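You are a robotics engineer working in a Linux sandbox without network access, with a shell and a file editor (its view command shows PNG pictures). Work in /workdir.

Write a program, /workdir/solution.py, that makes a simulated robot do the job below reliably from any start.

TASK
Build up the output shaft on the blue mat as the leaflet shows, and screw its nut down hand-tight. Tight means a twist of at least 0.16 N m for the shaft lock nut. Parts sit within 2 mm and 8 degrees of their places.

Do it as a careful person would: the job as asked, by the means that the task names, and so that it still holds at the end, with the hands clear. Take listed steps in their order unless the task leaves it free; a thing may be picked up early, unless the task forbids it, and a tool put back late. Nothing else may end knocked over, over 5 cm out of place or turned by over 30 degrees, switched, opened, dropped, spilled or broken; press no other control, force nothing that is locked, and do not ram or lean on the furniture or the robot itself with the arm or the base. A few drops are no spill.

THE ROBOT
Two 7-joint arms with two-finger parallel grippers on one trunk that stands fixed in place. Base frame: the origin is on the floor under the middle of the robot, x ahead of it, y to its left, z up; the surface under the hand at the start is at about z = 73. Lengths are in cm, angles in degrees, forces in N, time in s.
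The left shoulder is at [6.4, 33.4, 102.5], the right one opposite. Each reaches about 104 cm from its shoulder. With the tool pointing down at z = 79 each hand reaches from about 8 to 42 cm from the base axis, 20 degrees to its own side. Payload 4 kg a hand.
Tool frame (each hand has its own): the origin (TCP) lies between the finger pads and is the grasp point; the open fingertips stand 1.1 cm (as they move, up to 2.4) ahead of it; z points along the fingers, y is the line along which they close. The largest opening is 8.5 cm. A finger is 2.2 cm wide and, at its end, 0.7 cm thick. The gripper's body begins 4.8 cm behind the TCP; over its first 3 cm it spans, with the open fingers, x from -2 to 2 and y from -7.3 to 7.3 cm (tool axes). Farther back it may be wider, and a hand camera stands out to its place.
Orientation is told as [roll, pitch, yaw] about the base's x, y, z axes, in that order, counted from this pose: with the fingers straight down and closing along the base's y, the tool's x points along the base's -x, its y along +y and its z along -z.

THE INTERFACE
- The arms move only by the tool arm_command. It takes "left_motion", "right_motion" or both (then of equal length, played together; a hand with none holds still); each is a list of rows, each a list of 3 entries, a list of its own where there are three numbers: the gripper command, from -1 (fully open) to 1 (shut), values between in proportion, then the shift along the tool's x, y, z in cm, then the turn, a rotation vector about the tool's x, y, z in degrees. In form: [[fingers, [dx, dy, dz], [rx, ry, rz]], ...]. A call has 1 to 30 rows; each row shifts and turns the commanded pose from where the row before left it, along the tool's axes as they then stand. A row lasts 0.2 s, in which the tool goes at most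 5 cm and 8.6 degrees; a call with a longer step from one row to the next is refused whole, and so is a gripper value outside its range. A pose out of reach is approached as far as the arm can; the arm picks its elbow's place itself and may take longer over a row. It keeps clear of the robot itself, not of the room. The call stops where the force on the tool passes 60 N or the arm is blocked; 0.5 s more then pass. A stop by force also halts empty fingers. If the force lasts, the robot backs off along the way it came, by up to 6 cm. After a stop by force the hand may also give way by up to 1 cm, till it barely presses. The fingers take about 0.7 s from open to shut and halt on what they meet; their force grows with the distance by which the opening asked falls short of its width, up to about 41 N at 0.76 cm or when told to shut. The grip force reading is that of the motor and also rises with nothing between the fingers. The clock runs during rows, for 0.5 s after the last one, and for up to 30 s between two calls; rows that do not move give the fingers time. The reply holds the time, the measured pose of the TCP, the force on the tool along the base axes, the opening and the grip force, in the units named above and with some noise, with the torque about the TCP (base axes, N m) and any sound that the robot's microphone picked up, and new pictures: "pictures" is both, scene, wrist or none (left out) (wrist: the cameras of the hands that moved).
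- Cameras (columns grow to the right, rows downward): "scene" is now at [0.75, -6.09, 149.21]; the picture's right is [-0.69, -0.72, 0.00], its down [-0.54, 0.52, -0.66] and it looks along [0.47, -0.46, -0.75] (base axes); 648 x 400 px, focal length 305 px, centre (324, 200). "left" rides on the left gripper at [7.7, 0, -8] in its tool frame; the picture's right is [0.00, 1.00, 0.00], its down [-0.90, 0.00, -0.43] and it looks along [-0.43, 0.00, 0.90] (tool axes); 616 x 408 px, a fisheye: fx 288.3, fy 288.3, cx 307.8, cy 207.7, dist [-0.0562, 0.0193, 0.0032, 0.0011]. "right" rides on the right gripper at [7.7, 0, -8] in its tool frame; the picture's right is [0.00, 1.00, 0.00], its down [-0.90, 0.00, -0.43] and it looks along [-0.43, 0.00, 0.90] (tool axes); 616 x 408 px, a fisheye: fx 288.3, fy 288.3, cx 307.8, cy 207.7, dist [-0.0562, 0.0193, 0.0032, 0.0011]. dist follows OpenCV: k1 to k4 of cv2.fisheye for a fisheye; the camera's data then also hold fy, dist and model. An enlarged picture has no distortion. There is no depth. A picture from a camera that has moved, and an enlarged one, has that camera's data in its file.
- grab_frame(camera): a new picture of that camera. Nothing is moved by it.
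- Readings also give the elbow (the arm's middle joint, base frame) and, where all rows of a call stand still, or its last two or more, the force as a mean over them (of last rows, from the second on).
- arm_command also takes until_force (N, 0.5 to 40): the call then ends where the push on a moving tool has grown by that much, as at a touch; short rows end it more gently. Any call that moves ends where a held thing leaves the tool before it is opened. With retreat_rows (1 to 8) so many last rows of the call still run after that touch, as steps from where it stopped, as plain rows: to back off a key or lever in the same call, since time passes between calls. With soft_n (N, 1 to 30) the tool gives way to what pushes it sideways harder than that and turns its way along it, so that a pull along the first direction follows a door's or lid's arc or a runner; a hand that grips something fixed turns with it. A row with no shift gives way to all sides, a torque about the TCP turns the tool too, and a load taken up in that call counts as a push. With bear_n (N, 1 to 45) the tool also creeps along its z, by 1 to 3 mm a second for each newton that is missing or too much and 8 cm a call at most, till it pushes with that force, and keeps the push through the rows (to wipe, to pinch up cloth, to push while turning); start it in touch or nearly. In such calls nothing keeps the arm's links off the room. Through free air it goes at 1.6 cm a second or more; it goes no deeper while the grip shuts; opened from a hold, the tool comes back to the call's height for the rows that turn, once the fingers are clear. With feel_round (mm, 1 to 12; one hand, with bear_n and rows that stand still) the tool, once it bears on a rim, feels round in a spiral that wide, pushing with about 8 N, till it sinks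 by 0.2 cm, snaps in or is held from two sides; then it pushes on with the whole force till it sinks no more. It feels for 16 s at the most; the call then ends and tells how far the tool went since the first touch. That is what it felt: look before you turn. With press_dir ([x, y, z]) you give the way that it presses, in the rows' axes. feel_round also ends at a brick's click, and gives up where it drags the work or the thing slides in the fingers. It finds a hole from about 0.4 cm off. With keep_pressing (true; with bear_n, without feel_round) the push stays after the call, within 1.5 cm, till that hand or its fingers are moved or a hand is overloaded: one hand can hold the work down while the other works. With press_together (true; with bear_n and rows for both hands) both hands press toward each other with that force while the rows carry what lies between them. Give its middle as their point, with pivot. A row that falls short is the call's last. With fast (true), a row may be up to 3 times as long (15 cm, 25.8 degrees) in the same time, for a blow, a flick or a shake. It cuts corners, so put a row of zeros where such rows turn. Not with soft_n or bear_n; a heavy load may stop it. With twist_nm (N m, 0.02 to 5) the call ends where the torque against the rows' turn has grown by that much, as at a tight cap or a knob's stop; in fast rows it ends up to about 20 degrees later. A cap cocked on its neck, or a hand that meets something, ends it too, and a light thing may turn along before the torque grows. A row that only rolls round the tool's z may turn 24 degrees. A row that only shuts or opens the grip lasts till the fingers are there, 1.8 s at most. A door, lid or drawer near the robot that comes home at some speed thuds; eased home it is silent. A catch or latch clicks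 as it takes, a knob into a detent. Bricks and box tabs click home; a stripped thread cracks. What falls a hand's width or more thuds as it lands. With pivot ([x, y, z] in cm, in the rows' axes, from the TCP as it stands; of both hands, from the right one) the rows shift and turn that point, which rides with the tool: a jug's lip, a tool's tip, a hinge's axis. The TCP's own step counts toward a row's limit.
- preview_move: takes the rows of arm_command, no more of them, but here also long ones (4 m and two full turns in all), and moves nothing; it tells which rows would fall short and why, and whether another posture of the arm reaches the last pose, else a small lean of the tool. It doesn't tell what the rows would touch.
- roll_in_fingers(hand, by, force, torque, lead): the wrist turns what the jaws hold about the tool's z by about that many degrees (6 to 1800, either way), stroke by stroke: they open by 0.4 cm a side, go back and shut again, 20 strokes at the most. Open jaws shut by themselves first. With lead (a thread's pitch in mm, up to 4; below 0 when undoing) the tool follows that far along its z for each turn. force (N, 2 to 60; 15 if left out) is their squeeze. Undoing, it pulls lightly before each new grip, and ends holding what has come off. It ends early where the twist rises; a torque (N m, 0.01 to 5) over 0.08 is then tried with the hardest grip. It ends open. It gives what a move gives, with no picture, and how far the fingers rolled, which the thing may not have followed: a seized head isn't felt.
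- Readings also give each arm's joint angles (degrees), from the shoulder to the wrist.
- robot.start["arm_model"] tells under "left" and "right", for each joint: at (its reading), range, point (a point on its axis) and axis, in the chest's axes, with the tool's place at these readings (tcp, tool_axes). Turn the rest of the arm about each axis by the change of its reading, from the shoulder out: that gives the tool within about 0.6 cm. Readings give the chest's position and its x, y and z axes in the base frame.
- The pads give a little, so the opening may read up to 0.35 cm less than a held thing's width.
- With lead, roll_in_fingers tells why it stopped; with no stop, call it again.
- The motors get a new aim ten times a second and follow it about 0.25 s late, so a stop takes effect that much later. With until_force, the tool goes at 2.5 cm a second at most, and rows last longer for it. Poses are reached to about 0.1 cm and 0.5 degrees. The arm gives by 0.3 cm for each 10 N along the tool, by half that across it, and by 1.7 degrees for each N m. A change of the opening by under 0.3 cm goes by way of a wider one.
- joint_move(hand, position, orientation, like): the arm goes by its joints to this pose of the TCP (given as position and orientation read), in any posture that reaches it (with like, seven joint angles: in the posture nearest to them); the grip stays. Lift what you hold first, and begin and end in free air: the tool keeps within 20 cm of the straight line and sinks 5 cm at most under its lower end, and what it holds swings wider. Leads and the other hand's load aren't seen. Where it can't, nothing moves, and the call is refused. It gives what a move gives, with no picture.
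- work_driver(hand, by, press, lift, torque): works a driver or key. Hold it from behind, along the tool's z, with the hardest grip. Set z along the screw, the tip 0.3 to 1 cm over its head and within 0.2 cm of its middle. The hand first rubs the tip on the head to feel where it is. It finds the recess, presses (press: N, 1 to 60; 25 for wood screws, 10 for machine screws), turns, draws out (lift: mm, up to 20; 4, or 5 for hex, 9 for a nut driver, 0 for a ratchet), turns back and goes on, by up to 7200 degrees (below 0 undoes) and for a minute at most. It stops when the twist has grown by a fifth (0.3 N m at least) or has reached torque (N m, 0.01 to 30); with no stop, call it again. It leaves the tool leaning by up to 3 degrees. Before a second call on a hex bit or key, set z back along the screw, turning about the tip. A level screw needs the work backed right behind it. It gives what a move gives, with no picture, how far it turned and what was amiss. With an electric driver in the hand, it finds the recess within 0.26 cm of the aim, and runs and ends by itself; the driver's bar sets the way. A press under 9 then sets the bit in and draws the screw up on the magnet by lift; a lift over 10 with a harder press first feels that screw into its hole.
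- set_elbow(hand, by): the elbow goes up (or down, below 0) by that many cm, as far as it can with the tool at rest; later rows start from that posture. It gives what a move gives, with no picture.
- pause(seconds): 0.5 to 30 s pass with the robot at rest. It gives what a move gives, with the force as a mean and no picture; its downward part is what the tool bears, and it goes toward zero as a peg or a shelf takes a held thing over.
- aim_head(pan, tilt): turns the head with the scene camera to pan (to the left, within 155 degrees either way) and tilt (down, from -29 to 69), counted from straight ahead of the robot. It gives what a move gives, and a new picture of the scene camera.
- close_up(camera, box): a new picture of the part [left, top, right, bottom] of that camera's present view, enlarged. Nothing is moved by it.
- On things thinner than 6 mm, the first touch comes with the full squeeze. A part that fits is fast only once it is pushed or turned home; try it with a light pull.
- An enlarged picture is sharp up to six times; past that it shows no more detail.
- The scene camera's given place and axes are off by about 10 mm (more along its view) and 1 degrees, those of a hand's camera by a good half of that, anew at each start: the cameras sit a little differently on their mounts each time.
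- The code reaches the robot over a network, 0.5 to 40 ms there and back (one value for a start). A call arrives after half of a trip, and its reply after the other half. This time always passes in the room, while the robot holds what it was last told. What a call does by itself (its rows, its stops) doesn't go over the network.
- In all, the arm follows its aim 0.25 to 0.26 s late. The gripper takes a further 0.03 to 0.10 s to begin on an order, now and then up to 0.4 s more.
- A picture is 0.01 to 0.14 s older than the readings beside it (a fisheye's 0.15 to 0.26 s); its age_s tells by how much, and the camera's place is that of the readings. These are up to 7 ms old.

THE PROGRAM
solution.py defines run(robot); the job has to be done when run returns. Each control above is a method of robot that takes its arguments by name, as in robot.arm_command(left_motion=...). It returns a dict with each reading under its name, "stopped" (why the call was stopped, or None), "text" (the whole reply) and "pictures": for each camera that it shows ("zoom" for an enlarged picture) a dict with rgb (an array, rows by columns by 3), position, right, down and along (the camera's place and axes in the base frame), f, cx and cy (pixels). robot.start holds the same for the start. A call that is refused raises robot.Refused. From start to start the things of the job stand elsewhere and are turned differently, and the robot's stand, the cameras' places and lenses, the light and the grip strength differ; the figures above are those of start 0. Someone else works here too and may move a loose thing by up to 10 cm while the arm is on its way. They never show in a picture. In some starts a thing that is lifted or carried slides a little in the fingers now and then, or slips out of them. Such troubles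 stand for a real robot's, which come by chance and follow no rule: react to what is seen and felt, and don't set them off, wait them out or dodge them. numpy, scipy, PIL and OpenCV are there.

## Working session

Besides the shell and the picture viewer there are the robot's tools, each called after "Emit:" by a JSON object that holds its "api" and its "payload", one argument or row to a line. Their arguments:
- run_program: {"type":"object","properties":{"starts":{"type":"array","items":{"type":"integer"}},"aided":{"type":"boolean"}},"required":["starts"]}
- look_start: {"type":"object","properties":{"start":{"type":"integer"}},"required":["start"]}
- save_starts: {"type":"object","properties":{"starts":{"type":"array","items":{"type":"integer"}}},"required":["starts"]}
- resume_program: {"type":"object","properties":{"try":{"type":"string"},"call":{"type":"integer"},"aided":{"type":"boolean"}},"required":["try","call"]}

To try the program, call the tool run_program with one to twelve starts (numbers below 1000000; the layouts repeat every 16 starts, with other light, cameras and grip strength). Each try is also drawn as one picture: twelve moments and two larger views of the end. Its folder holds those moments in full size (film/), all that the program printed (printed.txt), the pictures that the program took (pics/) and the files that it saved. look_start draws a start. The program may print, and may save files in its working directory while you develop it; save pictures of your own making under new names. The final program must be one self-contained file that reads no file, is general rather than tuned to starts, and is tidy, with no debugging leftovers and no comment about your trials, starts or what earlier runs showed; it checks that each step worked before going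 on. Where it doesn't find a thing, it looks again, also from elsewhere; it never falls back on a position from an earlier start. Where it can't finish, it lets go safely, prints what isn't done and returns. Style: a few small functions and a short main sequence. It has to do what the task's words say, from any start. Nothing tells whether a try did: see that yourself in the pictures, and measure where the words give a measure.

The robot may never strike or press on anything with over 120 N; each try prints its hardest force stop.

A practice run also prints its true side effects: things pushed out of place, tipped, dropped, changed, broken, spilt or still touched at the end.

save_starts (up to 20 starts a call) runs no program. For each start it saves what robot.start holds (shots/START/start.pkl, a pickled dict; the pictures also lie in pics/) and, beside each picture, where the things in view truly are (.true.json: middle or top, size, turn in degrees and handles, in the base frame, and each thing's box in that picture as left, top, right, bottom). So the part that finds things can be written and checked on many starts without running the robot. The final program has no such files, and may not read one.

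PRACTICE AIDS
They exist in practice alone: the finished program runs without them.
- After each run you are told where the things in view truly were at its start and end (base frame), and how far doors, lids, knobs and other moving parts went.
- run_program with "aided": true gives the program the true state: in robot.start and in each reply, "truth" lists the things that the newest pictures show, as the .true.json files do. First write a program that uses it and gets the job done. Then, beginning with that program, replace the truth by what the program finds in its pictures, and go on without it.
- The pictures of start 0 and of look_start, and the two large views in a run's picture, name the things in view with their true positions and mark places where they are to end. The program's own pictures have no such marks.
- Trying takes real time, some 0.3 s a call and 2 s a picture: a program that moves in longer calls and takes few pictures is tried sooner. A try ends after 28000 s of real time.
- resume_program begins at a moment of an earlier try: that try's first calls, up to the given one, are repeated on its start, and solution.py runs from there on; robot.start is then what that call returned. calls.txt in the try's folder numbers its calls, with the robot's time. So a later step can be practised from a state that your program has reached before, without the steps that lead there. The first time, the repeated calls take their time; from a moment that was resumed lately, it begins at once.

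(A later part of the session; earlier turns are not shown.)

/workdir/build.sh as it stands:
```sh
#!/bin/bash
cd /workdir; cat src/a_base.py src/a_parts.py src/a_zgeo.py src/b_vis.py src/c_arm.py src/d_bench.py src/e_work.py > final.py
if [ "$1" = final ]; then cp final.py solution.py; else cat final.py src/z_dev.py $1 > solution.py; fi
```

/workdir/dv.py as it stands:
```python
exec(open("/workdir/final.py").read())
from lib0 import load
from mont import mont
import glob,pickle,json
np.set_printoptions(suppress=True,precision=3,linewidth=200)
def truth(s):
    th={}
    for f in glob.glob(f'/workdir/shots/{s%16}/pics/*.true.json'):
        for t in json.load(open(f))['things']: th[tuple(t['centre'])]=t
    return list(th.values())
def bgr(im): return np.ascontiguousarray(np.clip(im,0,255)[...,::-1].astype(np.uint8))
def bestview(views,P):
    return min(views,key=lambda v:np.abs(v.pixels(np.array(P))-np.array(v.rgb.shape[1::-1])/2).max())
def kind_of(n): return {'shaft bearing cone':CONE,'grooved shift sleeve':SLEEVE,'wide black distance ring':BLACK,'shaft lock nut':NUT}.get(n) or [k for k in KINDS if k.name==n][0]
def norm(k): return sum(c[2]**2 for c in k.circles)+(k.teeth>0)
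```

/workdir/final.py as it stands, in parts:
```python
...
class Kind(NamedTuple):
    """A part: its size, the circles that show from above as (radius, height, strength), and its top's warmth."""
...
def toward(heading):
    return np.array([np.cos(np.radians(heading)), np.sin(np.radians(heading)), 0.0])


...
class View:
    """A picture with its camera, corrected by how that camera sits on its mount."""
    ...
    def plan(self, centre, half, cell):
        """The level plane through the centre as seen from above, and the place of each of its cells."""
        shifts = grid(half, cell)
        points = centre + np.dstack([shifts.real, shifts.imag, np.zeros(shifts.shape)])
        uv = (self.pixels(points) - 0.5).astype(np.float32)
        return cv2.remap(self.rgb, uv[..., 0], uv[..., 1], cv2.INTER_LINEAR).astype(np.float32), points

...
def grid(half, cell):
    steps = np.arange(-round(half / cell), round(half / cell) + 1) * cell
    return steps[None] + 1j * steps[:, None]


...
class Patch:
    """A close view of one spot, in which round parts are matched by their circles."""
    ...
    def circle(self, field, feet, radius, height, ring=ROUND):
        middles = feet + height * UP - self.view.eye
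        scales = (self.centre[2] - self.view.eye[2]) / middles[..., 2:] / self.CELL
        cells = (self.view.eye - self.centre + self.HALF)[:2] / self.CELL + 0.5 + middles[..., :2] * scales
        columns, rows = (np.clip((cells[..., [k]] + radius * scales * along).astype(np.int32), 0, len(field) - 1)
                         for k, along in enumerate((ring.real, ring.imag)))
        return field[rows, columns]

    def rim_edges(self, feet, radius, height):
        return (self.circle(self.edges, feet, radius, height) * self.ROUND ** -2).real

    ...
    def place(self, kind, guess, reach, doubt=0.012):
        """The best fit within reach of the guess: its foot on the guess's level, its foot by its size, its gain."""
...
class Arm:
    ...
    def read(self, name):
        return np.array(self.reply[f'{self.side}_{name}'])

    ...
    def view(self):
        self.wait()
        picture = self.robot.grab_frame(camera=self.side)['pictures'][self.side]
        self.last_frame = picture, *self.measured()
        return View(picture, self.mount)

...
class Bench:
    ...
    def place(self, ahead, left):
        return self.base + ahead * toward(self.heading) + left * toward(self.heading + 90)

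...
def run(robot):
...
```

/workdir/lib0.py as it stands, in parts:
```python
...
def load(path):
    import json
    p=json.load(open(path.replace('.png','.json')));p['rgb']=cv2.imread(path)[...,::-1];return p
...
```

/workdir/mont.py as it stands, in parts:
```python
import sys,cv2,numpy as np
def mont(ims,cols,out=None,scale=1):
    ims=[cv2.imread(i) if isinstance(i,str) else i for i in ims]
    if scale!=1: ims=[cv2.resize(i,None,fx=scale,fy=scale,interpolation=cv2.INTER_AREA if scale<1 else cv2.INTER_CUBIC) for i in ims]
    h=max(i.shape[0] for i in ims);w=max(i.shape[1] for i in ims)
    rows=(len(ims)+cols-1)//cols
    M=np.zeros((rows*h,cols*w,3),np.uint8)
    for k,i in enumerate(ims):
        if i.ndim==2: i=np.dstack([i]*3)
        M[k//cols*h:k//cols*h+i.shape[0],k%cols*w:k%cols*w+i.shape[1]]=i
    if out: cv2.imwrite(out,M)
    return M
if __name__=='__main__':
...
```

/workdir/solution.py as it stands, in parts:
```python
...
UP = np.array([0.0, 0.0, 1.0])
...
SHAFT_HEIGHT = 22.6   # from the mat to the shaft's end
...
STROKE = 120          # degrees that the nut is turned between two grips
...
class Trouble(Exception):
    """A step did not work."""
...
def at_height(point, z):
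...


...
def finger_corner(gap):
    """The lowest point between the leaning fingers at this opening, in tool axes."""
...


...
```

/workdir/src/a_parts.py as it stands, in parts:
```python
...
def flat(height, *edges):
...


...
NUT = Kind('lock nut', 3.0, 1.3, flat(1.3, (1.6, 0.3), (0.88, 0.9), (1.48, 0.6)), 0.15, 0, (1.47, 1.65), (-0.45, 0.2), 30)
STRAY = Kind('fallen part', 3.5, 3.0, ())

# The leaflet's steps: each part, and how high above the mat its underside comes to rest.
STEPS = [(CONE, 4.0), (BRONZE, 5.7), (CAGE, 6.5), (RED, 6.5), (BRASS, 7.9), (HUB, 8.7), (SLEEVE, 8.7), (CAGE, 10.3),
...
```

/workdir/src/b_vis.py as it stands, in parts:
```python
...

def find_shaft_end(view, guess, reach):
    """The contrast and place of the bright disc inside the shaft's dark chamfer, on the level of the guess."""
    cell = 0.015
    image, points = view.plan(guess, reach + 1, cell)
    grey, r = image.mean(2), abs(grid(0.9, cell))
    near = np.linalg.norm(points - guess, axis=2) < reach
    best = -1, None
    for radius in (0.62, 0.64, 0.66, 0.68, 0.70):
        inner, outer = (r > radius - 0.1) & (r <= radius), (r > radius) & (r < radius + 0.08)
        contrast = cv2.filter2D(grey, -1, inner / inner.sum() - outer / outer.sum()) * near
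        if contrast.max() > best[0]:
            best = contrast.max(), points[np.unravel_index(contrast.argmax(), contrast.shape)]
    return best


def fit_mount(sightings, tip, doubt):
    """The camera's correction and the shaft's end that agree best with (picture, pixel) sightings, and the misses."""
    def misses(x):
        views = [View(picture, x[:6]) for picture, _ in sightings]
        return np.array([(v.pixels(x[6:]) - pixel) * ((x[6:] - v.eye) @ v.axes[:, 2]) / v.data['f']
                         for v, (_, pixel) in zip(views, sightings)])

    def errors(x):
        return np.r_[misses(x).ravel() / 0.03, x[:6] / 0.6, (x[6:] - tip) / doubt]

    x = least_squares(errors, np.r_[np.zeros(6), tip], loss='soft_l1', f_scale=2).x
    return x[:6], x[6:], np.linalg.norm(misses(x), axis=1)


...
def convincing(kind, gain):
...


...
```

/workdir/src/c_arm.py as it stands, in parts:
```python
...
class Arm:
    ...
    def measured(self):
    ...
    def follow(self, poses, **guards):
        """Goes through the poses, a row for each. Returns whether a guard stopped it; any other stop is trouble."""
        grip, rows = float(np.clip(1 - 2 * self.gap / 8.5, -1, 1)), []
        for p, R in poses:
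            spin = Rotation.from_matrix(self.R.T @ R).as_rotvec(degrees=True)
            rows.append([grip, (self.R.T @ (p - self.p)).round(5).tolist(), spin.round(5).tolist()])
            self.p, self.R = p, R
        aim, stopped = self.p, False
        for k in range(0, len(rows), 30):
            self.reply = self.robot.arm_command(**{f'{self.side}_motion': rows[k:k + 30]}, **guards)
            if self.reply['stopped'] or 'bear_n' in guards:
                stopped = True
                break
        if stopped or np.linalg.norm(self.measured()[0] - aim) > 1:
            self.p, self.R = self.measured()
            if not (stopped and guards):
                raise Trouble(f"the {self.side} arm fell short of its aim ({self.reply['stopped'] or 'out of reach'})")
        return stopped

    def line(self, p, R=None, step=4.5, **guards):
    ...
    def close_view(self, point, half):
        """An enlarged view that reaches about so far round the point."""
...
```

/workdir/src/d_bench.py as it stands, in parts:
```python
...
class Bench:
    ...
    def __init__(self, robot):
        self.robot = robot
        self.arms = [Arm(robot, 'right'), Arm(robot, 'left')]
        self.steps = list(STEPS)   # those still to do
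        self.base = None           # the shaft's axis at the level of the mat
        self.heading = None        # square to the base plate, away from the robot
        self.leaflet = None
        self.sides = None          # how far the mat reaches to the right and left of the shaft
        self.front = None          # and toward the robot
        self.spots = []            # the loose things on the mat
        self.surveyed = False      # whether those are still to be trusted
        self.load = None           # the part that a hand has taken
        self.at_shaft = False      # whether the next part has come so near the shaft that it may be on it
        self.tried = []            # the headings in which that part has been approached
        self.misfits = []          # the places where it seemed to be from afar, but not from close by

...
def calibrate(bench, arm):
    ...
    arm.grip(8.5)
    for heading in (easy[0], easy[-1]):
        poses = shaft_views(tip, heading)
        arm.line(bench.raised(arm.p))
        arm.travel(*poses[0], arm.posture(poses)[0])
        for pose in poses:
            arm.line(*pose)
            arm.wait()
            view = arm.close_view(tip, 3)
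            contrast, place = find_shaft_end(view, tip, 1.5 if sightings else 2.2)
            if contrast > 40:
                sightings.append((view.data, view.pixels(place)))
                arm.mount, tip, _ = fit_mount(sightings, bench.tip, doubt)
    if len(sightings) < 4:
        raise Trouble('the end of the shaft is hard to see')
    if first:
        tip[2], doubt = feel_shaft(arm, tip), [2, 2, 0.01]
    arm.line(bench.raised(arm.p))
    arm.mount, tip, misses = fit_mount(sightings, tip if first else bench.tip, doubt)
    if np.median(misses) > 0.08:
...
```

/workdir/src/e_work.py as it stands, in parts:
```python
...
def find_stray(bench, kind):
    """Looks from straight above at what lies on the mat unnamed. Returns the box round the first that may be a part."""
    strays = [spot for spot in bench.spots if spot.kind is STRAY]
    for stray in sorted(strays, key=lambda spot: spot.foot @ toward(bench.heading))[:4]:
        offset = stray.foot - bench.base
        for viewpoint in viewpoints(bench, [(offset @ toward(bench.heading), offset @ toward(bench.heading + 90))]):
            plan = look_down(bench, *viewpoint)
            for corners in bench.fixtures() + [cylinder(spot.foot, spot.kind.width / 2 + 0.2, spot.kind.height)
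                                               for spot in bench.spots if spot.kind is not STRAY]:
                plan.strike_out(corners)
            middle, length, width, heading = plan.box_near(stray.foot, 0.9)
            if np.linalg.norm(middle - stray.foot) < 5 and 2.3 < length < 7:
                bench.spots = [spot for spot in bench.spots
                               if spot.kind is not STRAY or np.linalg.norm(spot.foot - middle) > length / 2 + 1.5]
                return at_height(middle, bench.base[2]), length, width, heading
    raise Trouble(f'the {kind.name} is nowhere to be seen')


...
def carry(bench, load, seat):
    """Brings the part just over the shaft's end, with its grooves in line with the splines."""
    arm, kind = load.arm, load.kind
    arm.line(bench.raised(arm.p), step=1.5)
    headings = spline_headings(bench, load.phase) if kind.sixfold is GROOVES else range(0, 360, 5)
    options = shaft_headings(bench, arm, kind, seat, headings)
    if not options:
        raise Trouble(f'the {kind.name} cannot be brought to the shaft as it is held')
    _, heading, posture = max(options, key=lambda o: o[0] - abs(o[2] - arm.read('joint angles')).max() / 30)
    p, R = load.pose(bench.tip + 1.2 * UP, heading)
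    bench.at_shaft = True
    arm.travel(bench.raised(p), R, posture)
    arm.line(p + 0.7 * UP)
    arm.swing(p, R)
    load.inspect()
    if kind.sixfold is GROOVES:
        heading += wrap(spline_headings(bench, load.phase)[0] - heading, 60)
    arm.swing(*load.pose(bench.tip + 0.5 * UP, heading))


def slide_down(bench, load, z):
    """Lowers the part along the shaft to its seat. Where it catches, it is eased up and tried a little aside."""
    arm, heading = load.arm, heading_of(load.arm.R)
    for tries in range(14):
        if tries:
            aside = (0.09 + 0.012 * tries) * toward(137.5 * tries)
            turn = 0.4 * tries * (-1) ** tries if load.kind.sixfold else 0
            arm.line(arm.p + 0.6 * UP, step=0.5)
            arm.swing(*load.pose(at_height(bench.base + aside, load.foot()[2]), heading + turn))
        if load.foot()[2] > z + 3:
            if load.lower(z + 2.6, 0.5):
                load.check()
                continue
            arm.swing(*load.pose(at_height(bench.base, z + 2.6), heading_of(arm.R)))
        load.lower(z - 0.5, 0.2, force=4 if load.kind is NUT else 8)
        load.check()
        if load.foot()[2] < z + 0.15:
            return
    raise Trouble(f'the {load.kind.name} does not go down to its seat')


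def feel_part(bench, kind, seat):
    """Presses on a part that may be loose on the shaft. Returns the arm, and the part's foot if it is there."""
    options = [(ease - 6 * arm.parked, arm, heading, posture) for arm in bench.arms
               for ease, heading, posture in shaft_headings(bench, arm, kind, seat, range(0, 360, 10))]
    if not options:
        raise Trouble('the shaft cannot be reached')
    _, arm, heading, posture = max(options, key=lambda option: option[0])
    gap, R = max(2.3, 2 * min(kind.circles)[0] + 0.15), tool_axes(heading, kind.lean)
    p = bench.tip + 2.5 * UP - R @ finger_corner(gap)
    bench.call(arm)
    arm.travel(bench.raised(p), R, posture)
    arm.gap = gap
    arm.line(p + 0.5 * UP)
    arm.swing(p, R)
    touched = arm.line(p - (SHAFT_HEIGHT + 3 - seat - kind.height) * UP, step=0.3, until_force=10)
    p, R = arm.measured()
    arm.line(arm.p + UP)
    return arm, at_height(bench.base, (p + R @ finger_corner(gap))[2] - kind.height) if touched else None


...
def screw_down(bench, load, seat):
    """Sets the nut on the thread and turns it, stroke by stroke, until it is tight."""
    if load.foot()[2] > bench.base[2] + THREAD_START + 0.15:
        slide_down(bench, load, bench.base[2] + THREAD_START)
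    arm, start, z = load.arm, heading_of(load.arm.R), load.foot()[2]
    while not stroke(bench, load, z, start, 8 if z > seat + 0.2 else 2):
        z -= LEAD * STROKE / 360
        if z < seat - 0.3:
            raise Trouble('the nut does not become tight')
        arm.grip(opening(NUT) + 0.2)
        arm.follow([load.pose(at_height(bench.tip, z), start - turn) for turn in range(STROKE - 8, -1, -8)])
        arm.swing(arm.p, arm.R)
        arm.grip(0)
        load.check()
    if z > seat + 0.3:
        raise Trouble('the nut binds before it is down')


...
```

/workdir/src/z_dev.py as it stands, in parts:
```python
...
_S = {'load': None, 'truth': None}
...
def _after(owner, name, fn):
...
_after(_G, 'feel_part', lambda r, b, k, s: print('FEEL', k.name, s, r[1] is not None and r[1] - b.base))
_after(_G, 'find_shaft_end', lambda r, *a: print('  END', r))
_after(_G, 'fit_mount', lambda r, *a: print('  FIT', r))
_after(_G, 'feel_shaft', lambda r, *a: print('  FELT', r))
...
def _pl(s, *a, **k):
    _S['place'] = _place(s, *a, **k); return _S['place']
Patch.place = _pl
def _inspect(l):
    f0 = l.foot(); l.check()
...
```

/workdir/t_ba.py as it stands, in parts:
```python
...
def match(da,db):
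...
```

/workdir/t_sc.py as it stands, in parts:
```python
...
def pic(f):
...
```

View /tmp/m.png

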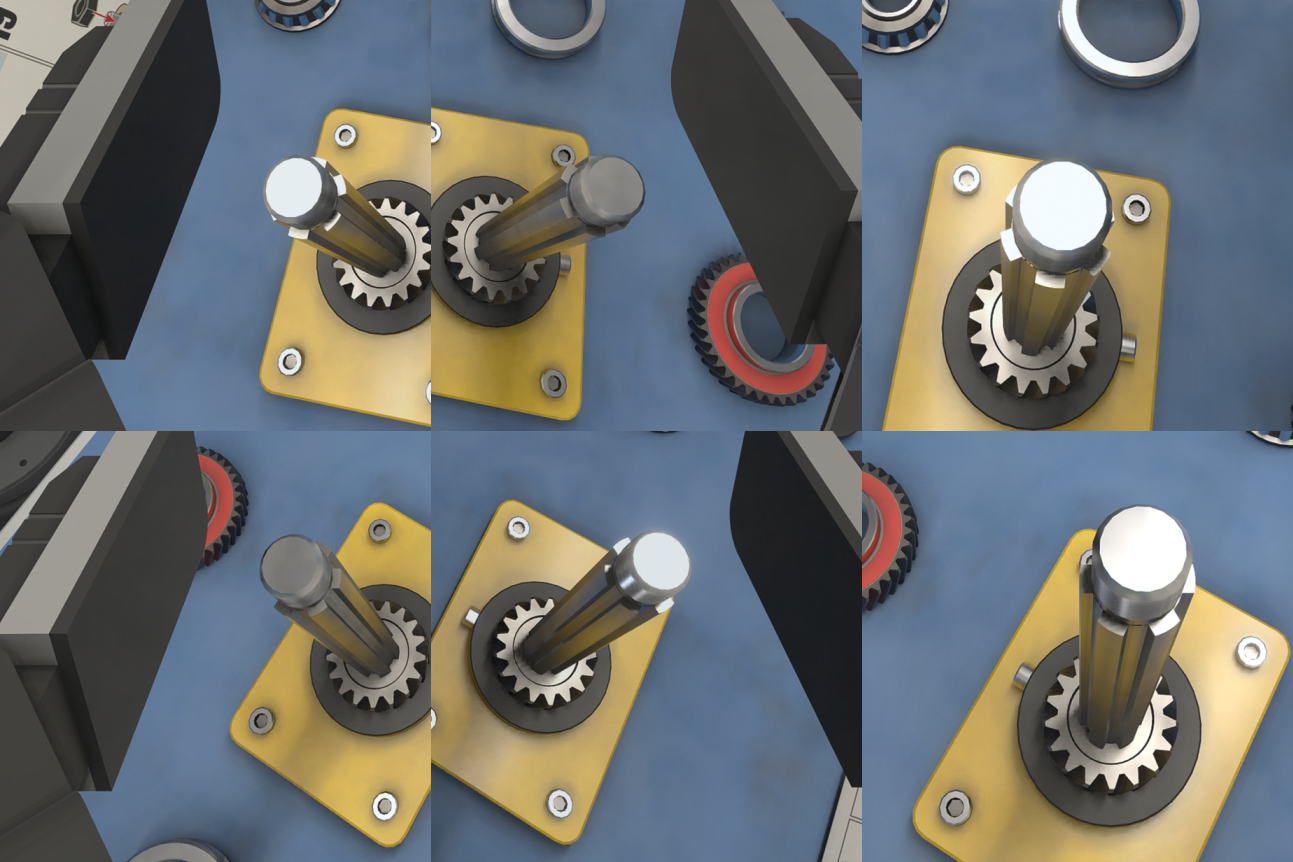

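```bash
cd /workdir && cat ds.py | head -60; ls runs | tr '\n' ' '; head -30 runs/035_start18/calls.txt | cut -c1-200; cat runs/035_start18/pics/012_zoom.json
```

```text
# dataset of hover / inspect pictures from the runs
from t_sc import *
import re,os
def items(run):
    txt=open(run+'/printed.txt').read().split('\n')
    calls=[l.split() for l in open(run+'/calls.txt') if l[:1].isdigit()]
    zc=[int(c[0]) for c in calls if c[3]=='close_up']
    zooms=sorted(glob.glob(run+'/pics/*_zoom.png'),key=lambda f:int(os.path.basename(f).split('_')[0]))
    if len(zc)!=len(zooms): print('mismatch',run,len(zc),len(zooms))
    zf=dict(zip(zc,zooms));mounts={};side='right';n=0;kind=None;out=[]
    for l in txt:
        m=re.match(r'   #(\d+) \S+ \w+([lr]) ',l)
        if m: n=int(m.group(1));side={'l':'left','r':'right'}[m.group(2)]
        if l.startswith('  FIT'): mounts[side]=np.array(eval(re.search(r'array\((\[.*?\])\)',l).group(1)))
        m=re.match(r'PICK (.*?) \[',l)
        if m: kind=m.group(1)
        m=re.match(r'  (HOVER|INSPECT) \[(.*?)\]',l)
        if m and n+1 in zf and side in mounts:
            foot=np.array([float(x) for x in m.group(2).split()])
            out.append(dict(run=os.path.basename(run),what='H' if m.group(1)=='HOVER' else 'I' if foot[2]<85 else 'S',kind=kind,foot=foot,f=zf[n+1][:-4],mount=mounts[side]))
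    return out
RUNS=[r for r in sorted(glob.glob('runs/*')) if int(r[5:8])>=21 and not 24<=int(r[5:8])<=28]
def all_items(runs=RUNS): return [i for r in runs for i in items(r)]
def view(i): return View(pic(i['f']),i['mount'])
002_start0 003_start0 004_start0 005_start0 006_start0 007_start0 008_start0 009_start0 010_start0 011_start0 012_start0 013_start0 014_start0 015_start0 016_start0 017_start0 018_start1 018_start12 018_start14 018_start4 019_start1 019_start12 019_start14 019_start4 020_start0 020_start1 021_start2 021_start3 021_start6 021_start7 022_start10 022_start11 022_start13 022_start2 022_start6 022_start7 022_start8 022_start9 023_start3 023_start8 024_start8 025_start3 026_start8 027_start3 028_start3 029_start2 029_start6 030_start0 030_start1 031_start0 031_start1 032_start1 033_start10 033_start21 033_start31 033_start7 034_start10 035_start10 035_start16 035_start17 035_start18 1 7.5 s joint_move
2 14.3 s joint_move
3 15.3 s pause
4 15.3 s grab_frame
5 16.3 s arm_command
6 20.7 s joint_move
7 21.4 s arm_command
8 22.4 s pause
9 22.4 s close_up
10 23.7 s arm_command
11 24.7 s pause
12 24.7 s close_up
13 25.9 s arm_command
14 26.9 s pause
15 26.9 s close_up
16 28.0 s arm_command
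17 38.6 s joint_move
18 39.4 s arm_command
19 40.4 s pause
20 40.4 s close_up
21 41.6 s arm_command
22 42.6 s pause
23 42.6 s close_up
24 43.7 s arm_command
25 44.7 s pause
26 44.8 s close_up
27 45.7 s arm_command
28 46.5 s arm_command
29 57.7 s joint_move
30 58.4 s arm_command
{"position": [44.82, -45.18, 118.89], "right": [-0.8202, 0.5721, 0.0014], "down": [0.4983, 0.7156, -0.4896], "along": [-0.2811, -0.4009, -0.872], "f": 1303.1, "cx": 707.6, "cy": -231.0, "age_s": 0.171}
```

```bash
cd /workdir && cat t_sc.py | head -20; cat > t_end.py <<'E'
# calibration pictures with the place at which the shaft's end shows in them
from t_sc import *
import re,os,pickle
def items(run):
    txt=open(run+'/printed.txt').read().split('\n')
    calls=[l.split() for l in open(run+'/calls.txt') if l[:1].isdigit()]
    zc=[int(c[0]) for c in calls if c[3]=='close_up']
    zooms=sorted(glob.glob(run+'/pics/*_zoom.png'),key=lambda f:int(os.path.basename(f).split('_')[0]))
    if len(zc)!=len(zooms): return []
    zf=dict(zip(zc,zooms));n=0;out=[];group=[];fit=None
    for l in txt:
        m=re.match(r'   #(\d+) \S+ \w+([lr]) ',l)
        if m: n=int(m.group(1))
        if l.startswith('  END') and n+2 in zf: group.append(zf[n+2][:-4])
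        elif l.startswith('  FIT'): fit=[np.array(eval(x)) for x in re.findall(r'array\((\[.*?\])\)',l)]
        elif group and l.startswith(('SURVEY','PICK','  HOVER','the end','STATE')):
            if run.endswith('035_start18'): fit=[np.array([-0.45,0.42,-0.42,-0.33,-0.28,-0.02]),np.array([47.72,-50.58,95.5])]
            out+=[dict(f=f,mount=fit[0],tip=fit[1]) for f in group];group=[]
            if run.endswith('035_start18'): break
    return out
IT=[i for r in sorted(glob.glob('runs/*')) if int(r[5:8])>=21 and not 24<=int(r[5:8])<=28 for i in items(r)]
if __name__=='__main__':
    print(len(IT))
    def contrast_map(view,guess,reach,tf):
        cell=0.015
        image,points=view.plan(guess,reach+1,cell)
        grey,r=tf(image.mean(2)),abs(grid(0.9,cell));best=None
        for radius in (0.62,0.64,0.66,0.68,0.70):
            inner,outer=(r>radius-0.1)&(r<=radius),(r>radius)&(r<radius+0.08)
            c=cv2.filter2D(grey,-1,inner/inner.sum()-outer/outer.sum())
            best=c if best is None else np.maximum(best,c)
        return best,np.linalg.norm(points-guess,axis=2)
    rows=[]
    for i in IT:
        v=View(pic(i['f']),i['mount']);row=[]
        for tf in (lambda g:g,lambda g:np.log(g+10)):
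            c,d=contrast_map(v,i['tip'],3,tf)
            row+=[c[d<0.15].max(),c[(d>0.4)&(d<3)].max()]
        rows.append((row,i['f']))
    rows.sort(key=lambda r:r[0][0])
    for r,f in rows[:25]: print(np.round(r,2),f)
    R=np.array([r for r,_ in rows]);print(np.percentile(R,[0,10,50,90,100],axis=0).round(2))
E
python3 t_end.py
```

```text
from dv import *
def pic(f):
    d=json.load(open(f+'.json'));d={k:(np.array(v) if isinstance(v,list) else v) for k,v in d.items()};d['rgb']=cv2.imread(f+'.png')[...,::-1].copy();return d
if __name__=='__main__':
    m=np.array([-0.21,  0.26,  0.94, -0.04,  0.65,  0.2 ])
    for f,k,g in (('226',SLEEVE,[38.1,-57.5]),('069',CONE,[62,-33.6]),('151',RED,[57.26,-41.05]),('201',HUB,[52.3,-25.35]),('097',BRONZE,[15.75,-63.96]),('177',BRASS,[26.16,-55.67])):
        v=View(pic(f'runs/021_start3/pics/{f}_zoom'),m);g=np.array([*g,73.]);P=Patch(v,g+UP)
        print(k.name,'norm %.1f'%norm(k),[(round(dz,1),round(float(P.place(k,g+dz*UP,1.5)[1]),1)) for dz in np.arange(-1,1.01,.2)])
160
[ 9.49 14.1   0.1   0.15] runs/033_start21/pics/025_zoom
[10.94 12.96  0.12  0.16] runs/031_start0/pics/025_zoom
[11.34 15.09  0.12  0.15] runs/021_start3/pics/025_zoom
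[11.42 16.14  0.12  0.18] runs/023_start3/pics/025_zoom
[11.57 14.61  0.13  0.17] runs/030_start0/pics/025_zoom
[16.27 19.23  0.16  0.33] runs/035_start16/pics/025_zoom
[17.08 18.97  0.15  0.15] runs/033_start31/pics/025_zoom
[17.57 29.09  0.16  0.44] runs/035_start18/pics/025_zoom
[18.07 32.36  0.16  0.45] runs/029_start2/pics/025_zoom
[18.2  31.61  0.16  0.45] runs/021_start2/pics/025_zoom
[19.26 19.25  0.16  0.19] runs/021_start2/pics/015_zoom
[19.52 19.61  0.16  0.19] runs/029_start2/pics/015_zoom
[20.22 12.31  0.2   0.17] runs/023_start8/pics/025_zoom
[22.66 15.27  0.22  0.2 ] runs/023_start3/pics/015_zoom
[22.78 14.99  0.23  0.2 ] runs/021_start3/pics/015_zoom
[23.1  14.2   0.24  0.17] runs/033_start7/pics/025_zoom
[24.64 17.51  0.21  0.21] runs/029_start6/pics/025_zoom
[24.73 17.48  0.22  0.21] runs/021_start6/pics/025_zoom
[25.02 17.26  0.22  0.19] runs/035_start18/pics/015_zoom
[25.47 15.72  0.23  0.17] runs/021_start7/pics/039_zoom
[27.58 16.25  0.24  0.2 ] runs/033_start10/pics/025_zoom
[28.95 16.4   0.25  0.2 ] runs/035_start10/pics/025_zoom
[31.64 25.16  0.28  0.23] runs/021_start7/pics/332_zoom
[33.22 15.1   0.31  0.17] runs/031_start1/pics/025_zoom
[34.3  15.69  0.32  0.17] runs/030_start1/pics/025_zoom
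[[  9.49  12.31   0.1    0.14]
 [ 24.48  16.68   0.22   0.17]
 [104.48  30.75   0.59   0.24]
 [122.01  40.23   0.72   0.49]
 [137.01  47.93   0.83   0.67]]
```

```bash
cd /workdir && cat dv.py; cat > t_end2.py <<'E'
from t_end import *
np.set_printoptions(linewidth=250,precision=2,suppress=True)
P=[]
for i in IT:
    v=View(pic(i['f']),i['mount']);p=Patch(v,i['tip']);i['p']=p
    i['bright']=p.circle(p.grey,i['tip'],0.4,0).mean()
rad=np.arange(0.56,1.0,0.02)
print('     ',rad)
for name,sel in (('dull',[i for i in IT if i['bright']<12]),('bright',[i for i in IT if i['bright']>=12])):
    print(name,len(sel))
    for h in (0,-0.1,-0.2,-0.3,-0.4):
        print('%5.1f'%h,np.median([[i['p'].rim_edges(i['tip'],r,h).mean() for r in rad] for i in sel],0))
E
python3 t_end2.py
```

```text
exec(open("/workdir/final.py").read())
from lib0 import load
from mont import mont
import glob,pickle,json
np.set_printoptions(suppress=True,precision=3,linewidth=200)
def truth(s):
    th={}
    for f in glob.glob(f'/workdir/shots/{s%16}/pics/*.true.json'):
        for t in json.load(open(f))['things']: th[tuple(t['centre'])]=t
    return list(th.values())
def bgr(im): return np.ascontiguousarray(np.clip(im,0,255)[...,::-1].astype(np.uint8))
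def bestview(views,P):
    return min(views,key=lambda v:np.abs(v.pixels(np.array(P))-np.array(v.rgb.shape[1::-1])/2).max())
def kind_of(n): return {'shaft bearing cone':CONE,'grooved shift sleeve':SLEEVE,'wide black distance ring':BLACK,'shaft lock nut':NUT}.get(n) or [k for k in KINDS if k.name==n][0]
def norm(k): return sum(c[2]**2 for c in k.circles)+(k.teeth>0)
      [0.56 0.58 0.6  0.62 0.64 0.66 0.68 0.7  0.72 0.74 0.76 0.78 0.8  0.82 0.84 0.86 0.88 0.9  0.92 0.94 0.96 0.98]
dull 31
  0.0 [-0.    0.    0.06  0.16  0.54  0.85  0.81  0.62  0.42  0.42  0.41  0.35  0.28  0.29  0.28  0.27  0.2   0.14  0.08  0.05  0.05  0.03]
 -0.1 [0.   0.03 0.1  0.24 0.44 0.53 0.62 0.61 0.48 0.38 0.44 0.52 0.56 0.45 0.34 0.22 0.15 0.09 0.06 0.05 0.04 0.04]
 -0.2 [0.02 0.1  0.19 0.28 0.31 0.29 0.35 0.45 0.52 0.47 0.46 0.66 0.75 0.61 0.37 0.19 0.11 0.09 0.06 0.04 0.04 0.05]
 -0.3 [0.1  0.16 0.21 0.22 0.19 0.21 0.22 0.26 0.38 0.5  0.66 0.72 0.72 0.62 0.48 0.3  0.17 0.08 0.06 0.05 0.06 0.07]
 -0.4 [0.16 0.17 0.16 0.14 0.16 0.17 0.18 0.22 0.35 0.49 0.63 0.71 0.68 0.58 0.49 0.42 0.29 0.15 0.07 0.07 0.07 0.09]
bright 129
  0.0 [0.   0.   0.03 0.14 0.71 1.17 1.32 1.15 0.65 0.32 0.24 0.19 0.13 0.1  0.09 0.07 0.07 0.07 0.05 0.04 0.04 0.03]
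 -0.1 [0.   0.   0.07 0.28 0.62 0.95 1.13 1.02 0.71 0.44 0.33 0.27 0.22 0.14 0.09 0.08 0.07 0.06 0.05 0.05 0.04 0.04]
 -0.2 [0.01 0.07 0.24 0.46 0.61 0.73 0.7  0.7  0.66 0.56 0.46 0.41 0.33 0.2  0.12 0.09 0.07 0.07 0.06 0.05 0.05 0.05]
 -0.3 [0.08 0.24 0.41 0.51 0.55 0.5  0.45 0.44 0.48 0.54 0.56 0.54 0.46 0.3  0.19 0.11 0.09 0.08 0.08 0.06 0.06 0.06]
 -0.4 [0.24 0.39 0.45 0.47 0.41 0.35 0.32 0.32 0.33 0.4  0.5  0.56 0.53 0.42 0.3  0.2  0.14 0.1  0.09 0.08 0.07 0.07]
```

```bash
cd /workdir && cat > t_end3.py <<'E'
from t_end import *
np.set_printoptions(linewidth=250,precision=2,suppress=True)
rng=np.random.default_rng(0)
for circles in (((0.675,0,1.0),(0.79,-0.28,0.6)),((0.67,0,1.0),(0.79,-0.25,0.6),(0.54,0,-0.5),(0.98,-0.2,-0.3))):
    END=Kind('end',1.6,0,circles);rows=[]
    for i in IT:
        v=View(pic(i['f']),i['mount']);g=i['tip']+1.2*toward(rng.uniform(0,360));p=Patch(v,g)
        f,s,gain=p.place(END,g,2.8,doubt=0.024)
        sh=grid(3,0.04).ravel();sh=sh[(abs(sh)>0.35)&(abs(sh)<3)];feet=i['tip']+np.c_[sh.real,sh.imag,0*sh.real]
        rows.append(([np.linalg.norm(f-i['tip']),gain/norm(END),p.gain(END,feet).max()/norm(END)],i['f']))
    rows.sort(key=lambda r:r[0][1])
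    for r,f in rows[:8]: print(np.round(r,2),f)
    R=np.array([r for r,_ in rows]);print(np.percentile(R,[0,10,50,90,98,100],axis=0).round(3))
E
time python3 t_end3.py
```

```text
[0.01 0.94 0.28] runs/023_start8/pics/025_zoom
[ 0.03  0.98 -0.23] runs/033_start31/pics/019_zoom
[ 0.08  0.99 -0.34] runs/035_start18/pics/015_zoom
[ 0.01  0.99 -0.39] runs/021_start7/pics/039_zoom
[ 0.02  1.   -0.22] runs/021_start6/pics/025_zoom
[ 0.02  1.01 -0.22] runs/029_start6/pics/025_zoom
[ 0.01  1.01 -0.29] runs/023_start3/pics/015_zoom
[ 0.02  1.01 -0.34] runs/033_start7/pics/025_zoom
[[ 0.    0.94 -0.39]
 [ 0.01  1.19 -0.31]
 [ 0.02  1.41 -0.16]
 [ 0.04  1.48  0.02]
 [ 0.09  1.52  0.35]
 [ 0.15  1.54  0.7 ]]
[ 0.04  0.51 -0.43] runs/033_start31/pics/019_zoom
[ 0.01  0.56 -0.21] runs/023_start8/pics/025_zoom
[ 0.06  0.57 -0.41] runs/021_start2/pics/025_zoom
[ 0.01  0.61 -0.54] runs/021_start7/pics/039_zoom
[ 0.01  0.62 -0.46] runs/023_start3/pics/015_zoom
[ 0.04  0.64 -0.43] runs/029_start2/pics/015_zoom
[ 0.01  0.64 -0.5 ] runs/033_start7/pics/025_zoom
[ 0.02  0.64 -0.42] runs/021_start6/pics/025_zoom
[[ 0.    0.51 -0.55]
 [ 0.01  0.74 -0.48]
 [ 0.01  0.86 -0.38]
 [ 0.04  0.92 -0.22]
 [ 0.08  0.97  0.02]
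 [ 0.15  0.98  0.19]]
real	0m57.996s
user	0m49.564s
sys	0m8.948s
```

```bash
cd /workdir && cat ed.py && python3 - <<'E'
from ed import *
import re
def rep(f,a,b):
    s=open(f).read(); assert s.count(a)==1,(f,a,s.count(a)); open(f,'w').write(s.replace(a,b))
s=open('src/b_vis.py').read()
i,j=s.index('def find_shaft_end'),s.index('def fit_mount')
open('src/b_vis.py','w').write(s[:i]+s[j:])
rep('src/a_parts.py',"STRAY = Kind('fallen part', 3.5, 3.0, ())\n","STRAY = Kind('fallen part', 3.5, 3.0, ())\nSHAFT_END = Kind('end of the shaft', 1.6, 0.0, flat(0.0, (0.675, 1.0)) + flat(-0.28, (0.79, 0.6)))\n")
rep('src/d_bench.py',"""            view = arm.close_view(tip, 3)
            contrast, place = find_shaft_end(view, tip, 1.5 if sightings else 2.2)
            if contrast > 40:
""","""            view = arm.close_view(tip, 3.5)
            place, _, gain = Patch(view, tip).place(SHAFT_END, tip, 3, doubt=0.024)
            if convincing(SHAFT_END, gain / 2):
""")
rep('src/c_arm.py',"""        grip, rows = float(np.clip(1 - 2 * self.gap / 8.5, -1, 1)), []
        for p, R in poses:
            spin = Rotation.from_matrix(self.R.T @ R).as_rotvec(degrees=True)
            rows.append([grip, (self.R.T @ (p - self.p)).round(5).tolist(), spin.round(5).tolist()])
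            self.p, self.R = p, R
        aim, stopped = self.p, False
        for k in range(0, len(rows), 30):
            self.reply = self.robot.arm_command(**{f'{self.side}_motion': rows[k:k + 30]}, **guards)
            if self.reply['stopped'] or 'bear_n' in guards:
                stopped = True
                break
        if stopped or np.linalg.norm(self.measured()[0] - aim) > 1:
""","""        grip, rows = float(np.clip(1 - 2 * self.gap / 8.5, -1, 1)), []
        for (last_p, last_R), (p, R) in zip([(self.p, self.R)] + poses, poses):
            spin = Rotation.from_matrix(last_R.T @ R).as_rotvec(degrees=True)
            rows.append([grip, (last_R.T @ (p - last_p)).round(5).tolist(), spin.round(5).tolist()])
        for k in range(0, len(rows), 30):
            self.reply = self.robot.arm_command(**{f'{self.side}_motion': rows[k:k + 30]}, **guards)
            self.p, self.R = poses[:k + 30][-1]
            if stopped := bool(self.reply['stopped']):
                break
        if stopped or np.linalg.norm(self.measured()[0] - self.p) > 1:
""")
rep('src/e_work.py',"""        if load.foot()[2] < z + 0.15:
            return
""","""        if load.foot()[2] < z + 0.15:
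            return
        if load.foot()[2] < z + 0.55 and tries > 1:
            break
""")
rep('src/e_work.py',"""    touched = arm.line(p - (SHAFT_HEIGHT + 3 - seat - kind.height) * UP, step=0.3, until_force=10)
    p, R = arm.measured()
    arm.line(arm.p + UP)
    return arm, at_height(bench.base, (p + R @ finger_corner(gap))[2] - kind.height) if touched else None
""","""    touched = arm.line(p - (SHAFT_HEIGHT + 3.7 - seat - kind.height) * UP, step=0.25, until_force=7)
    p, R = arm.measured()
    foot = at_height(bench.base, (p + R @ finger_corner(gap))[2] - kind.height)
    arm.line(arm.p + UP)
    return arm, foot if touched and foot[2] > bench.base[2] + seat - 0.4 else None
""")
rep('src/e_work.py',"for turn in range(STROKE - 8, -1, -8)])","for turn in range(STROKE, -1, -8)])")
rep('src/e_work.py',"""    raise Trouble(f'the {kind.name} is nowhere to be seen')""","""    bench.at_shaft = True
    raise Trouble(f'the {kind.name} is nowhere on the mat')""")
rep('src/d_bench.py',"self.at_shaft = False      # whether the next part has come so near the shaft that it may be on it","self.at_shaft = False      # whether the next part may be on the shaft")
rep('src/z_dev.py',"_after(_G, 'find_shaft_end', lambda r, *a: print('  END', r))\n","")
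rep('src/z_dev.py',"    _S['place'] = _place(s, *a, **k); return _S['place']","    _S['place'] = _place(s, *a, **k)\n    if a[0] is SHAFT_END: print('  END', _S['place'])\n    return _S['place']")
E
grep -n "bear_n" src/[a-e]*.py; ./build.sh && python3 -m py_compile solution.py
```

```text
def sub(f,a,b):
    f='/workdir/src/'+f;s=open(f).read();assert s.count(a)==1,(f,a,s.count(a));open(f,'w').write(s.replace(a,b))
def between(f,a,b,new):
    f='/workdir/src/'+f;s=open(f).read();i=s.index(a);j=s.index(b,i) if b else len(s);open(f,'w').write(s[:i]+new+s[j:])
```

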